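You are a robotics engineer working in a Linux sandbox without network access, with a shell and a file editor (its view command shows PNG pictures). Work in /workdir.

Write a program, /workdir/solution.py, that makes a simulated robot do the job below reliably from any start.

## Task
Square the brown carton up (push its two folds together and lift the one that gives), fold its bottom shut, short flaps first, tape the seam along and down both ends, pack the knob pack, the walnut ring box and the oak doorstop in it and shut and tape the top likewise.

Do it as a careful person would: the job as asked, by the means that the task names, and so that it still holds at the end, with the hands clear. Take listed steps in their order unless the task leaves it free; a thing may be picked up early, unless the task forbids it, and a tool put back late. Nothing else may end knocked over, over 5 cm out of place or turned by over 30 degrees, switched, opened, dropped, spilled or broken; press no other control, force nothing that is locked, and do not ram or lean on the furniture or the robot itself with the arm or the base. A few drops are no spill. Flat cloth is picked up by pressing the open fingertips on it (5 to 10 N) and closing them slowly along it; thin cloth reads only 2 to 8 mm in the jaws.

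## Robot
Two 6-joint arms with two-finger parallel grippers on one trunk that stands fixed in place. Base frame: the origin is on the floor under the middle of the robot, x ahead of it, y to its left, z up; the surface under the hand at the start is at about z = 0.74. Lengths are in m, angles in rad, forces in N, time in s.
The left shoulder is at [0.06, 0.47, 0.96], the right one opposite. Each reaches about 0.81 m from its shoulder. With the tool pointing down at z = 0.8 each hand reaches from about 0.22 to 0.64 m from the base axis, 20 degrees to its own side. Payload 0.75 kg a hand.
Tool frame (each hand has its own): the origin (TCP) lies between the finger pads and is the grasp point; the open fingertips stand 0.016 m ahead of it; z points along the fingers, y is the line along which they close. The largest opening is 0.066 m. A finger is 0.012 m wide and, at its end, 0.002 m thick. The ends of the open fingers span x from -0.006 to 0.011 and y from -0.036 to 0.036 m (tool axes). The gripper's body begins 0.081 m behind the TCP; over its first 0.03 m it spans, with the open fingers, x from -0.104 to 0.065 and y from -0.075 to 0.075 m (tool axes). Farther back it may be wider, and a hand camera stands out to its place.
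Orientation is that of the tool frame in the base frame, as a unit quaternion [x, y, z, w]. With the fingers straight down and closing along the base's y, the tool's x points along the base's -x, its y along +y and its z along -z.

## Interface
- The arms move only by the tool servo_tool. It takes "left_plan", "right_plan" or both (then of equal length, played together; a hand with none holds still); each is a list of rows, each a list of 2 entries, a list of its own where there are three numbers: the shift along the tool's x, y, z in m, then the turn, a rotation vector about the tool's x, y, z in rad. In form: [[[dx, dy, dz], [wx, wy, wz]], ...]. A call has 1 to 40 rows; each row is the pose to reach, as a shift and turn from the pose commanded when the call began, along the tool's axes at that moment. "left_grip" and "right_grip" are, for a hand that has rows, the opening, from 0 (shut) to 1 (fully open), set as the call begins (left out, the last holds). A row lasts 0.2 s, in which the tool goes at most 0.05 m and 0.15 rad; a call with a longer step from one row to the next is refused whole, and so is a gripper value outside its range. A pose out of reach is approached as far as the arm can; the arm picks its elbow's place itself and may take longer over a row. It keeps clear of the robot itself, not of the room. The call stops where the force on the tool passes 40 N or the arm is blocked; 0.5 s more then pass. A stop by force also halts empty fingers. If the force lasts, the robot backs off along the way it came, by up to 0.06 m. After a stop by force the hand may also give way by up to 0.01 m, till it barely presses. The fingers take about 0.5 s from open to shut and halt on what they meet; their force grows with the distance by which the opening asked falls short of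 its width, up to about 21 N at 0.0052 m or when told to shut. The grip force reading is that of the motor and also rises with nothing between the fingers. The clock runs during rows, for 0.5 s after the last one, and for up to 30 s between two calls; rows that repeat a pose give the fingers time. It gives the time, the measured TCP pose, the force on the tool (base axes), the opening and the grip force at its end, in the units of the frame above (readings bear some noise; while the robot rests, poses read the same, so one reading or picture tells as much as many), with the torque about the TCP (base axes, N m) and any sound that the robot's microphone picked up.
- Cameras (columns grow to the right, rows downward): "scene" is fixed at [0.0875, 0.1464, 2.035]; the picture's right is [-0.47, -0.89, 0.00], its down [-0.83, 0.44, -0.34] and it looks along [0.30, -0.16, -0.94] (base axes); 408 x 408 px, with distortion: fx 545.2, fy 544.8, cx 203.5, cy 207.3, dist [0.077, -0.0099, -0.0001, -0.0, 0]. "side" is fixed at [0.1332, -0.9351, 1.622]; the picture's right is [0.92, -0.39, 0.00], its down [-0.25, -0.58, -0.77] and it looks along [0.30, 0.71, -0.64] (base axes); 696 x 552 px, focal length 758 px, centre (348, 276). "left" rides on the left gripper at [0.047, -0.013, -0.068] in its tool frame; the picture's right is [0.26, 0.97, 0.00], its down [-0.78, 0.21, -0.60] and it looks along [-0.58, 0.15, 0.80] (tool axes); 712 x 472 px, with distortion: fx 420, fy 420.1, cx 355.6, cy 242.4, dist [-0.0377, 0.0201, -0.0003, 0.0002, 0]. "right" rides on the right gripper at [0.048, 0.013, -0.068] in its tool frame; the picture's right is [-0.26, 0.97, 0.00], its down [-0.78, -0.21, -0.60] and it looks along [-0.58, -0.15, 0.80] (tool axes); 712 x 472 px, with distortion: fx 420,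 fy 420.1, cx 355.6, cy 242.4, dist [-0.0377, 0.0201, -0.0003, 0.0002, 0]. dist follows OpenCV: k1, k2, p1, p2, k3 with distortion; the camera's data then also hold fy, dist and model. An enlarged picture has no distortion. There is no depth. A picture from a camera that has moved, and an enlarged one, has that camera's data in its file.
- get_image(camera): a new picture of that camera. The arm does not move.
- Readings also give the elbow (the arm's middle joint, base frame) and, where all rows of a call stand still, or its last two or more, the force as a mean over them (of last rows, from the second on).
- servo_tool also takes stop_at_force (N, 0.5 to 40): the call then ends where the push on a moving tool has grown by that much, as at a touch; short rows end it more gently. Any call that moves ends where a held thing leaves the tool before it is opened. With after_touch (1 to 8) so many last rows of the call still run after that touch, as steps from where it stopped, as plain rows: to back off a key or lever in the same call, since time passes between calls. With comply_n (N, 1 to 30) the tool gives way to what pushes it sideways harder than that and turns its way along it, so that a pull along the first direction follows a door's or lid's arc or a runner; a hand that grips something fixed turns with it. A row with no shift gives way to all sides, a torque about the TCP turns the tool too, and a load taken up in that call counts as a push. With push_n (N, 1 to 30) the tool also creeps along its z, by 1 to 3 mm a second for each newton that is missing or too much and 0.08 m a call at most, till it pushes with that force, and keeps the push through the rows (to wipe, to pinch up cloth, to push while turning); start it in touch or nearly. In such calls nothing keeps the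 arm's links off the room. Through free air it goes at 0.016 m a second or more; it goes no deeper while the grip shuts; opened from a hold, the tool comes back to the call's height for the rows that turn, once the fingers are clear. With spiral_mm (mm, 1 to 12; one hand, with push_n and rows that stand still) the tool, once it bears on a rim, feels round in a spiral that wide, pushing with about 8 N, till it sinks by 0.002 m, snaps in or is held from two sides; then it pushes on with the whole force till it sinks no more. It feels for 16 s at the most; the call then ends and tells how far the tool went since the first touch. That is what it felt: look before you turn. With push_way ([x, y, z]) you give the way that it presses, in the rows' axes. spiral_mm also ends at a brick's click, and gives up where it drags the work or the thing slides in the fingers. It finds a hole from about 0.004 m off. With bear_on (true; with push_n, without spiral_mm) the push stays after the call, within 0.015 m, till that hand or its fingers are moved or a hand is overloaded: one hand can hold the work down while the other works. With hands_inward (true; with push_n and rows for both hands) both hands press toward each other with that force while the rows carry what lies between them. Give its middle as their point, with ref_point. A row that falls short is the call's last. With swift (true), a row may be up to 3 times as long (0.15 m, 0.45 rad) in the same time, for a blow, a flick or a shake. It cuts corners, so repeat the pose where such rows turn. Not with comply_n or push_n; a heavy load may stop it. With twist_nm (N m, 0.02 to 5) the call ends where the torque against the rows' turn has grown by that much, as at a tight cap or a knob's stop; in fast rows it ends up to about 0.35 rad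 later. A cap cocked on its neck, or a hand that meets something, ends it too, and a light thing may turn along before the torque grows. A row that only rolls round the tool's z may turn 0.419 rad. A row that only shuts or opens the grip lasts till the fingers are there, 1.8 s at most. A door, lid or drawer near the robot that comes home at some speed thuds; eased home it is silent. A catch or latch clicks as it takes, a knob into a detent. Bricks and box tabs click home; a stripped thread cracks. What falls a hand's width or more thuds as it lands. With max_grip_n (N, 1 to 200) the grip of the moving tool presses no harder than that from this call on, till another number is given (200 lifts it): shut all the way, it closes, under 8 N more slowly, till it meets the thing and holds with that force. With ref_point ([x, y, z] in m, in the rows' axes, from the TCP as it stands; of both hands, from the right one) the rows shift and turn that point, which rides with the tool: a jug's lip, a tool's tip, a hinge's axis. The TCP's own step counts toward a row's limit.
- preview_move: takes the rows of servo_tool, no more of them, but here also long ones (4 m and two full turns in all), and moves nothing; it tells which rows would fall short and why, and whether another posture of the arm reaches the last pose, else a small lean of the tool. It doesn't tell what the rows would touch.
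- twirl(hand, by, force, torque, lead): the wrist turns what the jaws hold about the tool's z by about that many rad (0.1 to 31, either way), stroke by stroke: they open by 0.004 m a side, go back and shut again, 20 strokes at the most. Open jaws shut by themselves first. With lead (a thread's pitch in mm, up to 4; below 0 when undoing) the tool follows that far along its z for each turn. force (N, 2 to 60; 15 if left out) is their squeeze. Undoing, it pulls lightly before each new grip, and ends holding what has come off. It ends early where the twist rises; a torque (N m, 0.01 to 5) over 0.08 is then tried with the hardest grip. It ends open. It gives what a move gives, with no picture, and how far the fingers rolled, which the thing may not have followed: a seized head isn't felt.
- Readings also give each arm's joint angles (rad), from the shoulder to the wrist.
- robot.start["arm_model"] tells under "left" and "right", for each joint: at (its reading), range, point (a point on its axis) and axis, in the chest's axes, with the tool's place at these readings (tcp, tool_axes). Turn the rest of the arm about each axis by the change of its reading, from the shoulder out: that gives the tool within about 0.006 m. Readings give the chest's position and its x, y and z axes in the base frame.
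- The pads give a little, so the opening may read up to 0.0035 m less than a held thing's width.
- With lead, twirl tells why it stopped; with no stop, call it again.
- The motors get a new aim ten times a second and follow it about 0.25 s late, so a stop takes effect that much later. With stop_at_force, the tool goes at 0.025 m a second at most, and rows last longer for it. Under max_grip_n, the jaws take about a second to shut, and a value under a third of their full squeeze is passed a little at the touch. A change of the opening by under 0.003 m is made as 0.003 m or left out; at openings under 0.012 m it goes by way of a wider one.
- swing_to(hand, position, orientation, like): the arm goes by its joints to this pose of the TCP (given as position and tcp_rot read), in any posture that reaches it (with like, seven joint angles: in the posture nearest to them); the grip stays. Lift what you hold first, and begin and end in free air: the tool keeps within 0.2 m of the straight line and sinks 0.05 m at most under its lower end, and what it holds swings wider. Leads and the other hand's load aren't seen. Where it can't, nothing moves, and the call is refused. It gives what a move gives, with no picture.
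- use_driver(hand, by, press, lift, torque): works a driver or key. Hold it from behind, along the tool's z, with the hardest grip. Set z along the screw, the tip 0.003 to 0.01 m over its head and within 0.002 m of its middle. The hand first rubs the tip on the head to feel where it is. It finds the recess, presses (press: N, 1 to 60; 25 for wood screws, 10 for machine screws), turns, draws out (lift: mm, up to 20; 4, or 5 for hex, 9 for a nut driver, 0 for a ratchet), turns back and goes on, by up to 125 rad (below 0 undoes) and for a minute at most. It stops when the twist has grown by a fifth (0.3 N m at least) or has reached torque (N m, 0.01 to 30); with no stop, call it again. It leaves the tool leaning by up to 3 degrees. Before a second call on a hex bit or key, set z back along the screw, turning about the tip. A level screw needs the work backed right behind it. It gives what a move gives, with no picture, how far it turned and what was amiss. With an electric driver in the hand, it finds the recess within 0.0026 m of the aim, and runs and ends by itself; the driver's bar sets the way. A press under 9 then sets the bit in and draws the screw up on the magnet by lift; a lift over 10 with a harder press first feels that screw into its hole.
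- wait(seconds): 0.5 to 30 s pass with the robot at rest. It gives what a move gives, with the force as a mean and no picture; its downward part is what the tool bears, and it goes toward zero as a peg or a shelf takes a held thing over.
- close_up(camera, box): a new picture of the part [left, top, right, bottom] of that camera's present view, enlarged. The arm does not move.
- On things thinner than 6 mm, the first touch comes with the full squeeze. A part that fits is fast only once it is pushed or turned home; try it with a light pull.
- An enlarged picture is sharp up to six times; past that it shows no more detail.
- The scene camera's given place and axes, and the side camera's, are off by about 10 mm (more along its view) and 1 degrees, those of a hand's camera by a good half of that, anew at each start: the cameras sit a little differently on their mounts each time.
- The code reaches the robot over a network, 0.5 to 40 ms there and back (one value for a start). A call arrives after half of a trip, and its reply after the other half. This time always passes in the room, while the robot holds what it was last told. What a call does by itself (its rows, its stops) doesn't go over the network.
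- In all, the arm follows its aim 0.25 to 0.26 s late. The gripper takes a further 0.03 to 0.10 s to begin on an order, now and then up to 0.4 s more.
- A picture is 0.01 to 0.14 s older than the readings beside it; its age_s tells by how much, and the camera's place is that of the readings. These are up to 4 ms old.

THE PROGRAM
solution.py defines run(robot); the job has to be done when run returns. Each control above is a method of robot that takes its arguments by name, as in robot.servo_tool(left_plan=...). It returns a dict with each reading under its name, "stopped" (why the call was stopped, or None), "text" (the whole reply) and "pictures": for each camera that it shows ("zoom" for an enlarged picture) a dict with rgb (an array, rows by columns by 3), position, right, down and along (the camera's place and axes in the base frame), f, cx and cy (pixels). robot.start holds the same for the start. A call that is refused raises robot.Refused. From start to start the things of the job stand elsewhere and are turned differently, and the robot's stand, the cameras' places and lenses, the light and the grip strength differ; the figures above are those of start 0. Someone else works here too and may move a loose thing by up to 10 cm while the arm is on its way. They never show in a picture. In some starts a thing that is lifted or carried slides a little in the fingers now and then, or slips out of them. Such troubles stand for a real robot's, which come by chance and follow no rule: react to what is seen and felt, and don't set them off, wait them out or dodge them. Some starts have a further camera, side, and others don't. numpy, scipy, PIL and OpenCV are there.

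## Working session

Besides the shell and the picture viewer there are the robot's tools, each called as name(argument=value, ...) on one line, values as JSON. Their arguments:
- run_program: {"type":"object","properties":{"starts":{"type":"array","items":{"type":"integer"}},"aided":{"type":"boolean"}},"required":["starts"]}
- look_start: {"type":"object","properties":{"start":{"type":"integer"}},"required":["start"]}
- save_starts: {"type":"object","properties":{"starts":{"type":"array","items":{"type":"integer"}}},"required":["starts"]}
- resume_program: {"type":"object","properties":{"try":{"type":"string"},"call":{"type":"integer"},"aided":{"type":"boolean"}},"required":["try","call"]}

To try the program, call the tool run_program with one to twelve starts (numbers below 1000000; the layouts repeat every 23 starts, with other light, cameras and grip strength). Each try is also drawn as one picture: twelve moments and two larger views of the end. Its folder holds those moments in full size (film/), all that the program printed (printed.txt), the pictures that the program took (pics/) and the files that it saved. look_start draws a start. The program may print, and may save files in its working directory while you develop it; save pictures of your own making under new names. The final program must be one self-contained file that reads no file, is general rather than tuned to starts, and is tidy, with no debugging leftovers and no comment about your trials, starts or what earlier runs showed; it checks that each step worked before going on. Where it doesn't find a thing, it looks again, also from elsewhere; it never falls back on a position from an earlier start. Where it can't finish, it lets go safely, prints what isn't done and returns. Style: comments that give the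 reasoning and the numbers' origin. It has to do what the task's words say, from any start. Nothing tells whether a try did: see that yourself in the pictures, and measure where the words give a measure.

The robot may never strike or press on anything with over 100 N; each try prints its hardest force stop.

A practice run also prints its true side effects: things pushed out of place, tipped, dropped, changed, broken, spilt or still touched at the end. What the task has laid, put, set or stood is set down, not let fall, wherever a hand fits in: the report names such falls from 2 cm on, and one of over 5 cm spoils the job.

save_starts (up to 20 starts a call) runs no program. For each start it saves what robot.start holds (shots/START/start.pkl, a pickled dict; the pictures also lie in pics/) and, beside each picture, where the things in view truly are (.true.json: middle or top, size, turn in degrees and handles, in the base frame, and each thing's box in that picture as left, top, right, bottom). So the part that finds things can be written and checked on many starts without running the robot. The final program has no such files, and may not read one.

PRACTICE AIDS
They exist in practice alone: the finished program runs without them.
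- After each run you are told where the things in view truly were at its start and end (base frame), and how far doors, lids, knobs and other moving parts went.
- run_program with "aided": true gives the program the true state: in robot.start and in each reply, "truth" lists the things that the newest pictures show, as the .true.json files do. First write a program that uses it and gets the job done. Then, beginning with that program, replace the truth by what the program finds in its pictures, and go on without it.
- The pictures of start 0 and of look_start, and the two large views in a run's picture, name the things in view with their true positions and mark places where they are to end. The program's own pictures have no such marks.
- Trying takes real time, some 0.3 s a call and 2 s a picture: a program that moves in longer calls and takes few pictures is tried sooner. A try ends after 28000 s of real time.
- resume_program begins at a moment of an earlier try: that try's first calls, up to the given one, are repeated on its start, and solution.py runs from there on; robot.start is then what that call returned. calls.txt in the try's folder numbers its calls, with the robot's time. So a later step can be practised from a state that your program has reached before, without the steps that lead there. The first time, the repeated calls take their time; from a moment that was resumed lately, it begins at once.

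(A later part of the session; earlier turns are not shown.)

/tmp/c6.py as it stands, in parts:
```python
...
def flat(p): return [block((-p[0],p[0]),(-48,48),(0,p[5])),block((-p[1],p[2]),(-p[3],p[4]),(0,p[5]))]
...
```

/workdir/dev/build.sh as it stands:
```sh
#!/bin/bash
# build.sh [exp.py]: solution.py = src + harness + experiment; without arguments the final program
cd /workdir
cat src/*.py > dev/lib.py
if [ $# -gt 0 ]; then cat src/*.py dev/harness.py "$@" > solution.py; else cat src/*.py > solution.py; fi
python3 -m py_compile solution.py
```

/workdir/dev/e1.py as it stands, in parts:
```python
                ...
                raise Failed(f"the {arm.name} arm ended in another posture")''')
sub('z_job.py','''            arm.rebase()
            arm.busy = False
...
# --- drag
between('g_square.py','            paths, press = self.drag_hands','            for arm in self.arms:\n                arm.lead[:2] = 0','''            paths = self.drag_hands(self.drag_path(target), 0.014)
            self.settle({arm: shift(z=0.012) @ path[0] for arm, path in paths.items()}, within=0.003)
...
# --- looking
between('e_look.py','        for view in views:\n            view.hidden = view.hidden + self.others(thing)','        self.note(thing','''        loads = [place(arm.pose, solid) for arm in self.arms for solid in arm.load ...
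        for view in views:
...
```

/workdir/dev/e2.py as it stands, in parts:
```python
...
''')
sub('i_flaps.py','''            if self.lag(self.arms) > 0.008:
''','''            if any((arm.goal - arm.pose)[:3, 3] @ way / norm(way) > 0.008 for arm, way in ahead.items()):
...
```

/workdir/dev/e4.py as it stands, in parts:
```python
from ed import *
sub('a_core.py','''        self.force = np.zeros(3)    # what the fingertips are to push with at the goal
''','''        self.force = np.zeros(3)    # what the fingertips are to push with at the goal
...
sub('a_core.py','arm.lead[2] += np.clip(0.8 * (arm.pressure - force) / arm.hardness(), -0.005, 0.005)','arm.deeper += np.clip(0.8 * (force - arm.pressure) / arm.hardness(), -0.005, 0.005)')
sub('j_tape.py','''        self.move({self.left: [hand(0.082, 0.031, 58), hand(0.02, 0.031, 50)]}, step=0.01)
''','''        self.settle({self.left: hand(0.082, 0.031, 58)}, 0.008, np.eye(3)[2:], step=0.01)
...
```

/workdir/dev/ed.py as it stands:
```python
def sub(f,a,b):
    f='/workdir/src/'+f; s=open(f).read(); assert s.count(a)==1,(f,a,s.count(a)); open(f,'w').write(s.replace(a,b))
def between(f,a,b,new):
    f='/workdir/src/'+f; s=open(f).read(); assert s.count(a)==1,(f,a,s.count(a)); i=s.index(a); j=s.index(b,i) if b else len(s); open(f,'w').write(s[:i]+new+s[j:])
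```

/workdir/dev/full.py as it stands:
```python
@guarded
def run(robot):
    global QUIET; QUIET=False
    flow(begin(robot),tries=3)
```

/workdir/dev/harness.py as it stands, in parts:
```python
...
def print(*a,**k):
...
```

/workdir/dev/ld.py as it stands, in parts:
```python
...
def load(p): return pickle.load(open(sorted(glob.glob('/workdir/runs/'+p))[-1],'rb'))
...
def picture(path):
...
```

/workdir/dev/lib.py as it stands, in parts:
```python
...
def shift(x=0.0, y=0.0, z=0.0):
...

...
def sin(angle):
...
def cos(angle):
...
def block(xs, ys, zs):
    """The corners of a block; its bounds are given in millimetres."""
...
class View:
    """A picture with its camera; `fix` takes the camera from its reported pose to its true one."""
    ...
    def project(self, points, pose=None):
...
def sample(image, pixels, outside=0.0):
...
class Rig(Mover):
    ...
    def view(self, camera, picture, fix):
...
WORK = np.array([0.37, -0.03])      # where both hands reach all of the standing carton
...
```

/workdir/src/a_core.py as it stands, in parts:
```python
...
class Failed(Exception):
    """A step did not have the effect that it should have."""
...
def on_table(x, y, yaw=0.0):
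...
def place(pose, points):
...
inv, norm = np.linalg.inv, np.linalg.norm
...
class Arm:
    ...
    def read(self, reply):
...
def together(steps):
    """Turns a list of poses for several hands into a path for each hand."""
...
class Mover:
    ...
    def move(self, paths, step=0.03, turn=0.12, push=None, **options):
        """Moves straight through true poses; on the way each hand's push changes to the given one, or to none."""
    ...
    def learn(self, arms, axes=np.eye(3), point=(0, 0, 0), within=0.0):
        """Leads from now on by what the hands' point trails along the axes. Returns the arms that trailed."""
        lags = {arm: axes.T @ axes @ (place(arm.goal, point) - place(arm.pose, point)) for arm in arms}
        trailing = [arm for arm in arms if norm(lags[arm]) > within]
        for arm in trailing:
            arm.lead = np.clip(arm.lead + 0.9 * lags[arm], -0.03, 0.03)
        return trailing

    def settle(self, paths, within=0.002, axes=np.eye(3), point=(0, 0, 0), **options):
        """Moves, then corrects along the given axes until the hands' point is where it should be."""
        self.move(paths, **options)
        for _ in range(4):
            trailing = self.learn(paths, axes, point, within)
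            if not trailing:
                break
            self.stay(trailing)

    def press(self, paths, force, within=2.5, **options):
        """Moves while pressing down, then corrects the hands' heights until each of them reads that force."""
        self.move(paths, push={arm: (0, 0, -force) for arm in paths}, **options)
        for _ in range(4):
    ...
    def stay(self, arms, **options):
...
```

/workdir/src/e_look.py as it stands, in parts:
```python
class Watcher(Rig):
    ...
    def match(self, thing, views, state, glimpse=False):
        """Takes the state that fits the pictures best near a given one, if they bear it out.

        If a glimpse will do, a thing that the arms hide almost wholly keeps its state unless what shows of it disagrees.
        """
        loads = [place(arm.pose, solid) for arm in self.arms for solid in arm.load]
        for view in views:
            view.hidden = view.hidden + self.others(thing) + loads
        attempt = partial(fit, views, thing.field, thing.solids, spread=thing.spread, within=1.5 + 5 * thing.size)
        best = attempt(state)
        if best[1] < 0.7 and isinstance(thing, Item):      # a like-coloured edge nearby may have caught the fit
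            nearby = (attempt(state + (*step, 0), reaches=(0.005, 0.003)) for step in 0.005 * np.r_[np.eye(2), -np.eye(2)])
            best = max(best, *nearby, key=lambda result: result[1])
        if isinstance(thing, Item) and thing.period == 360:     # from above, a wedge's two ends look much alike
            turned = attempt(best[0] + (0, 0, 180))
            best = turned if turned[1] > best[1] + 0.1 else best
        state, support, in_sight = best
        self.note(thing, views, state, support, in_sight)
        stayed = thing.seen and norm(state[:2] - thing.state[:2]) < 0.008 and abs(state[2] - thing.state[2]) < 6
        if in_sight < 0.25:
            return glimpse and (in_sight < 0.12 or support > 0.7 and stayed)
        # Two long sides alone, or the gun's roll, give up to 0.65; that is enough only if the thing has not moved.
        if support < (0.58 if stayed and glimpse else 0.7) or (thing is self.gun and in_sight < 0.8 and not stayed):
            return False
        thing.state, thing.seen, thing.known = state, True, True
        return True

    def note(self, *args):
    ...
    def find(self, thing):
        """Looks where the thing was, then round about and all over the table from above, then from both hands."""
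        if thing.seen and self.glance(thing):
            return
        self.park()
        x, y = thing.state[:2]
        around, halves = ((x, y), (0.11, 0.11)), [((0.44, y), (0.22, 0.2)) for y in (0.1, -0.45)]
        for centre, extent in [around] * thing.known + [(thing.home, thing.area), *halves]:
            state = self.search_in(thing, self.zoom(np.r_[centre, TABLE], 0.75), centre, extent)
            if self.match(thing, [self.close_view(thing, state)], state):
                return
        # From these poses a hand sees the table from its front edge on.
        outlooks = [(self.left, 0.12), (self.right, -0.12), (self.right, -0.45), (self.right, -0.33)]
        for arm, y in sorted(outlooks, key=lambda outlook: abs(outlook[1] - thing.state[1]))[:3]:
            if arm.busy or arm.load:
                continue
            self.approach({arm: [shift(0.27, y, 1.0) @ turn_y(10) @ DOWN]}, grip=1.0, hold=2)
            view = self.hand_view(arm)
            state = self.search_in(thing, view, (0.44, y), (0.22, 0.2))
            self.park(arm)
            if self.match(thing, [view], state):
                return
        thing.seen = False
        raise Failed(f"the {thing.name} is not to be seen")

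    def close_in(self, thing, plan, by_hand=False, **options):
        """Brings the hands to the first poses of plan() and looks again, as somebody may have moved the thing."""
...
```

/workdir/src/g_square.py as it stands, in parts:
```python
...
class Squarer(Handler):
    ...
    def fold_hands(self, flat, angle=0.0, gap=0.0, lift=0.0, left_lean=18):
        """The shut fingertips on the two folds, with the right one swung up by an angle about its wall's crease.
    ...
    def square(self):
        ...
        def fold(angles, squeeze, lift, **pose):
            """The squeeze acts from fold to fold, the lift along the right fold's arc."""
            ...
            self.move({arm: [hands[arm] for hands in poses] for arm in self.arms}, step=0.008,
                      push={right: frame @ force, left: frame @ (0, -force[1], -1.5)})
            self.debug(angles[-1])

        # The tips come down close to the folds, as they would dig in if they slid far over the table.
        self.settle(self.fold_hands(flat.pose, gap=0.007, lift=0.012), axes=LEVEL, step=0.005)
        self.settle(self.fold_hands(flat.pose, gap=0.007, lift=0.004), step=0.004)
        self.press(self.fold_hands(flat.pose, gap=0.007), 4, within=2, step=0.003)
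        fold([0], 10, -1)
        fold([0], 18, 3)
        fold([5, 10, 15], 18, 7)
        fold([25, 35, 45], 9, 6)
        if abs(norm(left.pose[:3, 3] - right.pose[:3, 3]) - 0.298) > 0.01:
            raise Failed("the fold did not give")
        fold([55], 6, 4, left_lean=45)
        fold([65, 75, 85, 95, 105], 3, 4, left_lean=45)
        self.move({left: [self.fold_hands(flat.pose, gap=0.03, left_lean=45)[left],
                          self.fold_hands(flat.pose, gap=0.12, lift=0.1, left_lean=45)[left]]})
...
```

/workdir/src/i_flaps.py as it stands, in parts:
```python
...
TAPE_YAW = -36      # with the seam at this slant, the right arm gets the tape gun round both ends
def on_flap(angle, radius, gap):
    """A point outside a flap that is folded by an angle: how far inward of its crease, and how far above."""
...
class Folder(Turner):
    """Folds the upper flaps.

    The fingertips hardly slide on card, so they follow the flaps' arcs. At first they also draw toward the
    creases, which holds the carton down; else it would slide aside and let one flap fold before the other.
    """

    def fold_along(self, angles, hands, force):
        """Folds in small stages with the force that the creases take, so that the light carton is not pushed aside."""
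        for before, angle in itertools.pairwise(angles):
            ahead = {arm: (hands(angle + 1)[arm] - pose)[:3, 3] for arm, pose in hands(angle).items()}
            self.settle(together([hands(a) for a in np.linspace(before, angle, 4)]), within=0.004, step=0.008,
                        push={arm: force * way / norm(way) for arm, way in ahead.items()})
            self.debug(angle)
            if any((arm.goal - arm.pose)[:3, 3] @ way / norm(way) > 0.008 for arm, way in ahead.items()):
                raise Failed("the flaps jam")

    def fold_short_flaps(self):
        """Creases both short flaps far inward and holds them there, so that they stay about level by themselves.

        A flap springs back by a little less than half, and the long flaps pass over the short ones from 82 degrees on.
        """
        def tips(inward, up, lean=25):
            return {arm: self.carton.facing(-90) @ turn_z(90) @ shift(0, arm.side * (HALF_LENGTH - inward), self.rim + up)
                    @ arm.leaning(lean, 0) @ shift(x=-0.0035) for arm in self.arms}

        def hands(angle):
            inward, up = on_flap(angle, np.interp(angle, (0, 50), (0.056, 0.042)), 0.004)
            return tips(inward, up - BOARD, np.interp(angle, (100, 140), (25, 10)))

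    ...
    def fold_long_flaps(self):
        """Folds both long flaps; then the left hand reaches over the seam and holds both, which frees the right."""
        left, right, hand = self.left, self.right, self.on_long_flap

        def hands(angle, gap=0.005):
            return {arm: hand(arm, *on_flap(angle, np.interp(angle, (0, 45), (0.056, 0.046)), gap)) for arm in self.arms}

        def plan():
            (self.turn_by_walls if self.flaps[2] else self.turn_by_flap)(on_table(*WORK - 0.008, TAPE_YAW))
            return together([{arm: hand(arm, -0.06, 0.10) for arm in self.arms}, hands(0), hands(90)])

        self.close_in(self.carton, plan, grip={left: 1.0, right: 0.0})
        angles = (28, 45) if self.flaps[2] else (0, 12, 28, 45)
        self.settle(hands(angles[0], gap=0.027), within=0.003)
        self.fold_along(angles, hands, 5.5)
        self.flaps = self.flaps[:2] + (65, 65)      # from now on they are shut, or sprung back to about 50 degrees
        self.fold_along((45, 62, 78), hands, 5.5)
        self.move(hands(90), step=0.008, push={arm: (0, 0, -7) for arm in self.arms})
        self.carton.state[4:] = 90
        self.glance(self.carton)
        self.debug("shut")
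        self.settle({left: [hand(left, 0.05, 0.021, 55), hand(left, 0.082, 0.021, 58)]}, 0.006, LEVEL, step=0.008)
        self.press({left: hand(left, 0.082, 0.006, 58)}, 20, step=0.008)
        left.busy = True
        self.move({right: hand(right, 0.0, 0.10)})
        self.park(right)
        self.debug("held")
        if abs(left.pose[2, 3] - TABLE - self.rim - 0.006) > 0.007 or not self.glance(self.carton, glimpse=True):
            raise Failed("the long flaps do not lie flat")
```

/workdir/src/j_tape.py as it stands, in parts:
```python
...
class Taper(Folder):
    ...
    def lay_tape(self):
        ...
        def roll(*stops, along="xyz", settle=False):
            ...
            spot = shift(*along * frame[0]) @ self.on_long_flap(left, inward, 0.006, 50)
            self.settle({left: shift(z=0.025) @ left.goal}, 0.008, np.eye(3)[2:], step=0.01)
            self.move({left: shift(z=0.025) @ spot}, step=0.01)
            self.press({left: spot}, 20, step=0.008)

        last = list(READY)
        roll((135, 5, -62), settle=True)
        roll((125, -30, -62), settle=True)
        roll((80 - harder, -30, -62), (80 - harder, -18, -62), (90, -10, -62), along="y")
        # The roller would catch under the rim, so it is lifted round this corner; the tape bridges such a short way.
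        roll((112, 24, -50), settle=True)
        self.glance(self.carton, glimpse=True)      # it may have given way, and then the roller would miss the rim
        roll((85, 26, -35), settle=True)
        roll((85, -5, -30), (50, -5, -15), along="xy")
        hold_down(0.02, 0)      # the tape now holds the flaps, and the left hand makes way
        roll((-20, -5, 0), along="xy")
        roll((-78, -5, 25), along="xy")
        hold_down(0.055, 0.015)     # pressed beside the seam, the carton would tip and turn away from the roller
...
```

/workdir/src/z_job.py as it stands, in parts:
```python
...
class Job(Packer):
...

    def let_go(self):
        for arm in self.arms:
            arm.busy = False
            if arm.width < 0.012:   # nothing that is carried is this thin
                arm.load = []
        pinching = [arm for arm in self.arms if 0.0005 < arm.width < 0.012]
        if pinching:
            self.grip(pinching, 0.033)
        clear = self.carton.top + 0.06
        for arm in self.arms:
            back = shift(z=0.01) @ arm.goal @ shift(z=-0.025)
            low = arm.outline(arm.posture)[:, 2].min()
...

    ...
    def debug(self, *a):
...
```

```bash
cd /workdir; cp -r src dev/src_095; cat > /tmp/e.py <<'E'
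from ed import *
# core
sub('a_core.py','''        self.move(paths, **options)
        for _ in range(4):
            trailing = self.learn(paths, axes, point, within)
            if not trailing:
                break
            self.stay(trailing)
''','''        self.move(paths, **options)
        self.catch_up(paths, within, axes, point)

    def catch_up(self, arms, within, axes=np.eye(3), point=(0, 0, 0)):
        for _ in range(4):
            trailing = self.learn(arms, axes, point, within)
            if not trailing:
                break
            self.stay(trailing)
''')
sub('a_core.py',"np.clip(arm.lead + 0.9 * lags[arm], -0.03, 0.03)","np.clip(arm.lead + 0.9 * lags[arm], -0.03, (0.03, 0.03, 0.04))")
# square
sub('g_square.py','''        fold([0], 10, -1)
''','''        # They still press down as they meet the folds; the squeeze would lift a tip that has nothing to push against.
        self.move(self.fold_hands(flat.pose, gap=-0.002), step=0.004, push={left: frame @ (0, -2, -4), right: frame @ (0, 3, -3)})
        fold([0], 10, -1)
''')
# flaps
between('i_flaps.py','    """Folds the upper flaps.','    def fold_short_flaps','''    """Folds the upper flaps.

    The fingertips hardly slide on card, so they follow the flaps' arcs. At first they also draw toward the
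    creases, which holds the light carton down.
    """

    def fold_along(self, angles, hands, force, backing=None):
        """Folds in small stages with the force that the creases take, against each other or a hand that backs the carton."""
        for before, angle in itertools.pairwise(angles):
            ahead = {arm: (hands(angle + 1)[arm] - pose)[:3, 3] for arm, pose in hands(angle).items()}
            paths = together([hands(a) for a in np.linspace(before, angle, 4)])
            push = {arm: force * way / norm(way) for arm, way in ahead.items()}
            if backing:     # its joints' friction bears the other half
                paths[backing], push[backing] = backing.goal, np.r_[-sum(push.values())[:2] / 2, backing.force[2]]
            self.move(paths, step=0.008, push=push)
            self.catch_up(ahead, within=0.004)
            self.debug(angle)
            if any((arm.goal - arm.pose)[:3, 3] @ way / norm(way) > 0.008 for arm, way in ahead.items()):
                raise Failed("the flaps jam")

''')
between('i_flaps.py','        """Folds both long flaps; then','        self.carton.state[4:] = 90','''        """Folds the long flaps in turn; then the left hand reaches over the seam and holds both, which frees the right.

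        The left hand backs the wall while the right one folds, which then holds the carton down for the left one.
        """
        left, right, hand = self.left, self.right, self.on_long_flap

        def arc(arm, angle, gap=0.005):
            return {arm: hand(arm, *on_flap(angle, np.interp(angle, (0, 45), (0.054, 0.046)), gap))}

        def plan():
            (self.turn_by_walls if self.flaps[2] else self.turn_by_flap)(on_table(*WORK - 0.008, TAPE_YAW))
            return together([{arm: hand(arm, *spot) for arm in self.arms}
                             for spot in ((-0.06, 0.10), (-0.005, 0.054), (0.046, 0.005))])

        self.close_in(self.carton, plan, grip={left: 1.0, right: 0.0})
        self.settle({left: hand(left, -0.02, 0.008), **arc(right, 0, gap=0.025)}, within=0.003)
        self.settle({left: hand(left, -0.003, 0.008), **arc(right, 0, gap=0.008)}, within=0.003, step=0.008)
        self.flaps = self.flaps[:2] + (65, 65)      # from now on they are shut, or sprung back to about 50 degrees
        self.fold_along((0, 20, 45, 70), partial(arc, right), 5.5, backing=left)
        self.press(arc(right, 90), 10, within=4, step=0.008)
        self.debug("one")
        self.settle({left: [hand(left, -0.02, 0.015), arc(left, 0, gap=0.02)[left]]}, within=0.004, step=0.015)
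        self.fold_along((0, 20, 45, 70), partial(arc, left), 5.5, backing=right)
        self.move({**arc(left, 90), **arc(right, 90)}, step=0.008, push={arm: (0, 0, -7) for arm in self.arms})
''')
# tape
sub('j_tape.py','''        roll((80 - harder, -30, -62), (80 - harder, -18, -62), (90, -10, -62), along="y")
''','''        roll((80 - harder, -30, -62), along="y")
        roll((80 - harder, -14, -62), along="yz", settle=True)
        roll((90, -10, -62), along="y")
''')
sub('z_job.py','''    def let_go(self):
        for arm in self.arms:
''','''    def let_go(self):
        reply = self.robot.wait(seconds=1)      # fingers that have lost their load are still closing
        for arm in self.arms:
            arm.read(reply)
''')
sub('e_look.py','''        thing.state, thing.seen, thing.known = state, True, True
        return True
''','''        if thing is self.gun and not stayed and not self.handle_shows(views, state):
            return False
        thing.state, thing.seen, thing.known = state, True, True
        return True

    def handle_shows(self, views, state):
        """The gun's nose has much the outline of its handle, but only the handle is red."""
        spots = place(on_table(*state[:3]), np.linspace((-0.14, -0.017, 0.04), (-0.04, -0.017, 0.04), 11))
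        red = max(np.median(sample(view.red, view.project(spots)[None])) for view in views)
        self.debug("handle %.2f" % red)
        return red > 0.3
''')
sub('e_look.py','''        outlooks = [(self.left, 0.12), (self.right, -0.12), (self.right, -0.45), (self.right, -0.33)]
        for arm, y in sorted(outlooks, key=lambda outlook: abs(outlook[1] - thing.state[1]))[:3]:
            if arm.busy or arm.load:
''','''        for y in sorted((0.2, 0.08, -0.12, -0.33, -0.45, -0.57), key=lambda y: abs(y - thing.state[1]))[:4]:
            arm = self.left if y > 0 else self.right
            if arm.busy or arm.load:
''')
E
cd dev; PYTHONPATH=. python3 /tmp/e.py; cat ld.py; cat dry.py | head -60
```

```text
import sys,pickle,glob,time; sys.path.insert(0,'/workdir/dev')
import lib; from lib import *
sys.modules['<run_path>']=lib
np.set_printoptions(precision=3, suppress=True, linewidth=200)
def load(p): return pickle.load(open(sorted(glob.glob('/workdir/runs/'+p))[-1],'rb'))
def tile(ims,cols,w):
    ims=[cv2.resize(np.uint8(np.clip(i,0,255)),(w,int(w*ims[0].shape[0]/ims[0].shape[1])),interpolation=cv2.INTER_AREA) for i in ims]
    ims+=[ims[0]*0]*(-len(ims)%cols)
    cv2.imwrite('/workdir/dev/m.png',np.vstack([np.hstack(ims[i:i+cols]) for i in range(0,len(ims),cols)])[...,::-1])
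def draw(view,solids,found=(),k=1,col=(0,255,0),im=None):
    im=cv2.resize(view.rgb,None,fx=k,fy=k,interpolation=cv2.INTER_CUBIC).clip(0,255).astype(np.uint8) if im is None else im
    for s in solids: cv2.polylines(im,[cv2.convexHull(np.int32(((view.project(s)+.5)*k-.5)*16))],True,col,1,cv2.LINE_AA,4)
    for p in found: cv2.circle(im,tuple(np.int32((p+.5)*k)),1,(255,0,0),-1)
    return im
import json
def picture(path):
    path=sorted(glob.glob('/workdir/runs/'+path))[-1]
    d=json.load(open(path[:-4]+'.json')); d['rgb']=cv2.imread(path)[...,::-1]; return d
def campose(p):
    P=shift(*p['position']); P[:3,:3]=Rotation.from_matrix(np.column_stack([p['right'],p['down'],p['along']])).as_matrix(); return P
def recon(g,arm,run,pic,start):
    """sets the arm to where it was when its hand picture was taken; returns the view"""
    S=pickle.load(open(f'/workdir/shots/{start}/start.pkl','rb')); a0=Arm(arm.name,S)
    mount=inv(a0.reading)@campose(S['pictures'][arm.name]); p=picture(f'{run}/pics/{pic}_{arm.name}.png')
    arm.reading=campose(p)@inv(mount); sol=a0.solutions(arm.reading)
    arm.joints=min(sol,key=lambda q:np.abs(q[3])+10*np.any((q<a0.limits[:,0]-.03)|(q>a0.limits[:,1]+.03)))
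    class R: get_image=staticmethod(lambda camera:{'pictures':{camera:p}})
    g.robot=R; return g.hand_view(arm)
from lay import *
import traceback, inspect
from scipy.spatial import ConvexHull
import os; EDGE=float(os.environ.get("EDGE",.008))
Arm.give=lambda s,j,f:0.0
Mover.press=lambda s,p,f,within=0,**o:s.move(p,**o)
def cloud(s):
    s=s if len(s)<20 else s[::3]
    return np.vstack([a+(b-a)*t for a,b in itertools.combinations(s,2) for t in (0,.25,.5,.75,1)])
def depth(solid,pts):
    lo,hi=solid.min(0),solid.max(0); pts=pts[np.all((pts>lo)&(pts<hi),1)]
    if not len(pts): return 0
    e=ConvexHull(solid).equations; return max(0,(-(pts@e[:,:3].T+e[:,3]).max(1)).max())
def where():
    return '>'.join([f.function for f in inspect.stack(0)[::-1] if f.filename.endswith('lib.py') and f.function not in('play','move','stay','succeeds','<genexpr>','<lambda>','plan','settle','seal','shut','square_up','<listcomp>','<dictcomp>')][-3:])
class Dry(Job):
    def play(s,postures,grip=None,hold=1,**o):
        s.calls+=1; w=where()
        for arm,path in postures.items():
            if grip is not None: arm.width=(grip[arm] if isinstance(grip,dict) else grip)*FULL_OPEN
            for q in path[::-2]:
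                P=arm.actual(q); H=hand_at(P,arm.width)[:4]+[place(P,f) for f in fingers(arm.width)+whole_fingers(arm.width,45)]; L=[place(P,l) for l in arm.load]; pts=np.vstack(H+L)
                body=np.vstack(H[:4]+L)
                s.worst('table',w,TABLE+0.002-np.vstack(H[:4]+(L if 'roll' in w or 'bring' in w else []))[:,2].min())
                s.worst('platform',w,np.minimum(0.2-pts[:,0],0.836-pts[:,2]).max())
                s.worst('stand',w,np.minimum(pts[:,0]-s.stand-np.minimum(0.45*(pts[:,2]-TABLE),0.03),1.02-pts[:,2]).max())
                for t in (s.gun,*s.items,s.carton):
                    if not t.seen or pts[:,2].min()>t.top: continue
                    own=t is s.carton or (t is s.gun and 'gun' in w) or (t is s.cur and ('pick' in w or 'set_down' in w))
                    if t is s.carton and ('pack' in w or 'lay_tape' in w): continue
                    C=np.vstack([cloud(x) for x in t.solids()])
                    s.worst(t.name[:6],w,max(depth(h,C) for h in (H[:4] if own and t is not s.carton else H[:4]+L if own else H+L)))
            arm.joints=path[-1].copy(); arm.reading=arm.command=arm.nominal(path[-1])
        A,B=(hand_at(a.pose,a.width)[:4]+[place(a.pose,l) for l in a.load] for a in s.arms)
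        if norm(s.left.pose[:3,3]-s.right.pose[:3,3])<0.35:
            C=np.vstack([cloud(b) for b in B]); s.worst('hands',w,max(depth((a[:,None]+block(*[(-6,6)]*3)).reshape(-1,3),C) for a in A))
    def worst(s,k,w,d):
        if d>0.002: s.hits[k,w]=max(s.hits.get((k,w),0),d)
    def bend_over(s,arm,end):
        before, after = (arm.parked((end[3], np.copysign(0.5, j[4]), end[5])) for j in (arm.posture, end))
        s.swing({arm:before}); arm.joints=arm.posture=after; arm.reading=arm.command=arm.nominal(after)
    def grip(s,arms,width):
        Job.grip(s,arms,width); w=inspect.stack(0)[1].function
        if width==0:
            for a in arms: a.width={'pick':s.cur and s.cur.width-.001,'take_gun':.022}.get(w,.003)
    def pick(s,item,choose): s.cur=item; s.log.append(item.name[0]); return Job.pick(s,item,choose)
    def set_down(s,arm,item,grip,spot): s.cur=item; return Job.set_down(s,arm,item,grip,spot)
    def match(s,t,v,st,glimpse=False): t.seen=True; return True
    def find(s,t):
        t.seen=True
        if t is s.carton and s.moved is not None and inspect.stack(0)[1].function in('square','find_standing') and s.calls>s.moved+8:
            s.moved=s.calls; t.state[:3]+=s.rng.normal(0,(.003,.003,1.2))+((0,s.rng.uniform(0,.025),0) if len(t.state)==4 else 0)
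    def find_flat(s): pass
    def zoom(s,*a): pass
    def hand_view(s,a): pass
    def close_view(s,*a): pass
    def stay(s,arms,max_grip_n=None,**o):
        Job.stay(s,arms,**o)
        if max_grip_n: s.right.width=.022
    def seat(s,arm,grip,shape,field,views,swivels=(0,)):
```

```bash
cd /workdir; dev/build.sh dev/full.py; cat > /tmp/h.py <<'E'
from ld import *
for s in range(0,43,2):
    S=pickle.load(open(f'/workdir/shots/{s}/start.pkl','rb'))
    T=json.load(open(glob.glob(f'/workdir/shots/{s}/pics/*scene.true.json')[0]))
    T=T if isinstance(T,list) else T.get('things',T)
    g=[t for t in T if 'gun' in t['name']]
    if not g: continue
    g=g[0]; v=View(S['pictures']['scene'],np.eye(4))
    P=on_table(*g['centre'][:2],g.get('yaw',g.get('turn')))
    def best(pts):
        return max(np.median(sample(v.red,v.project(place(shift(dx,dy)@P,pts))[None])) for dx in np.arange(-.03,.031,.005) for dy in np.arange(-.03,.031,.005))
    print(s,'handle %.2f nose %.2f ring %.2f'%(best(np.linspace((-0.14,-0.017,0.04),(-0.04,-0.017,0.04),11)),best(np.linspace((0.09,0.03,0.04),(0.15,-0.06,0.04),11)),best([(0.038+0.047*cos(a),0.009+0.047*sin(a),0.053) for a in range(0,360,30)])))
p=picture('095_start32/pics/*_right.png')
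for f in sorted(glob.glob('/workdir/runs/095_start32/pics/*_right.png'))[-3:]: print(f)
E
cd dev; PYTHONPATH=. python3 /tmp/h.py
```

```text
Traceback (most recent call last):
  File "/tmp/h.py", line 1, in <module>
    from ld import *
  File "/workdir/dev/ld.py", line 2, in <module>
    import lib; from lib import *
    ^^^^^^^^^^
  File "/workdir/dev/lib.py", line 11, in <module>
    import cv2
ModuleNotFoundError: No module named 'cv2'
```

```bash
cd /workdir/dev; echo "PP=$PYTHONPATH"; cp /tmp/h.py t10.py; python3 t10.py
```

```text
0 handle 0.01 nose 0.28 ring 0.23
4 handle 0.00 nose 0.20 ring 0.15
6 handle 0.00 nose 0.04 ring 0.01
8 handle 1.07 nose 0.17 ring 0.43
10 handle 1.17 nose 0.04 ring 0.20
14 handle 0.02 nose 0.09 ring 0.03
18 handle 1.03 nose 0.00 ring -0.01
26 handle 0.00 nose 0.26 ring 0.06
30 handle 0.00 nose 0.27 ring 0.00
32 handle 0.03 nose 0.02 ring 0.03
34 handle 1.08 nose 0.04 ring 0.06
40 handle 0.00 nose 0.22 ring 0.01
/workdir/runs/095_start32/pics/208_right.png
/workdir/runs/095_start32/pics/360_right.png
/workdir/runs/095_start32/pics/390_right.png
```

```bash
cd /workdir; cat > /tmp/e.py <<'E'
from ed import *
sub('e_look.py','''        spots = place(on_table(*state[:3]), np.linspace((-0.14, -0.017, 0.04), (-0.04, -0.017, 0.04), 11))
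''','''        spots = place(on_table(*state[:3]), block(range(-140, -39, 10), (-23, -17, -11), (40,)))
''')
sub('e_look.py','return red > 0.3','return red > 0.45   # it measures about 1, the tape 0.3')
E
cd dev; cp /tmp/e.py e_tmp.py; python3 e_tmp.py; cd ..; dev/build.sh dev/full.py; cd dev; (time OMP_NUM_THREADS=1 python3 t4.py 1) 2>&1 | tail -30 | cut -c1-220
```

```text
10 71 slope 60.0 low 0.833 far 0.638 {('stand', 'lay_tape>roll'): 31}
11 75 slope 62.0 low 0.827 far 0.635 {}
10 74 slope 60.0 low 0.833 far 0.64 {('stand', 'bring_gun'): 8, ('stand', 'lay_tape>roll'): 54}
11 74 slope 62.0 low 0.827 far 0.636 {}
12 71 slope 62.0 low 0.828 far 0.657 {}
13 91 slope 56.0 low 0.834 far 0.597 {('stand', 'take_gun'): 15, ('stand', 'bring_gun'): 7, ('stand', 'lay_tape>roll'): 33, ('stand', 'tidy_gun>put_gun_back'): 9, ('stand', 'tidy_gun>put_gun_back>grip'): 9}
12 72 slope 62.0 low 0.828 far 0.66 {}
13 65 slope 56.0 low 0.834 far 0.597 {('stand', 'take_gun'): 15, ('stand', 'bring_gun'): 8, ('stand', 'lay_tape>roll'): 66, ('stand', 'tidy_gun>put_gun_back'): 9, ('stand', 'tidy_gun>put_gun_back>grip'): 9}
14 72 slope 62.0 low 0.831 far 0.641 {}
15 74 slope 62.0 low 0.83 far 0.635 {}
14 75 slope 62.0 low 0.831 far 0.644 {}
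15 73 slope 62.0 low 0.83 far 0.637 {}
16 68 slope 62.0 low 0.834 far 0.647 {}
17 74 slope 62.0 low 0.824 far 0.643 {('stand', 'lay_tape>roll'): 31}
16 71 slope 62.0 low 0.834 far 0.648 {}
17 74 slope 62.0 low 0.824 far 0.645 {('stand', 'bring_gun'): 3, ('stand', 'lay_tape>roll'): 60}
18 66 slope 62.0 low 0.831 far 0.59 {('stand', 'bring_gun'): 16, ('stand', 'lay_tape>roll'): 42}
19 71 slope 61.0 low 0.833 far 0.633 {}
18 67 slope 62.0 low 0.831 far 0.59 {('stand', 'bring_gun'): 16, ('stand', 'lay_tape>roll'): 89}
19 74 slope 61.0 low 0.833 far 0.635 {}
20 72 slope 62.0 low 0.831 far 0.64 {}
21 70 slope 59.0 low 0.834 far 0.643 {}
20 72 slope 62.0 low 0.831 far 0.641 {}
21 71 slope 59.0 low 0.834 far 0.644 {}
22 72 slope 59.0 low 0.833 far 0.633 {}
22 74 slope 59.0 low 0.833 far 0.635 {}

real	0m20.699s
user	0m38.656s
sys	0m0.400s
```

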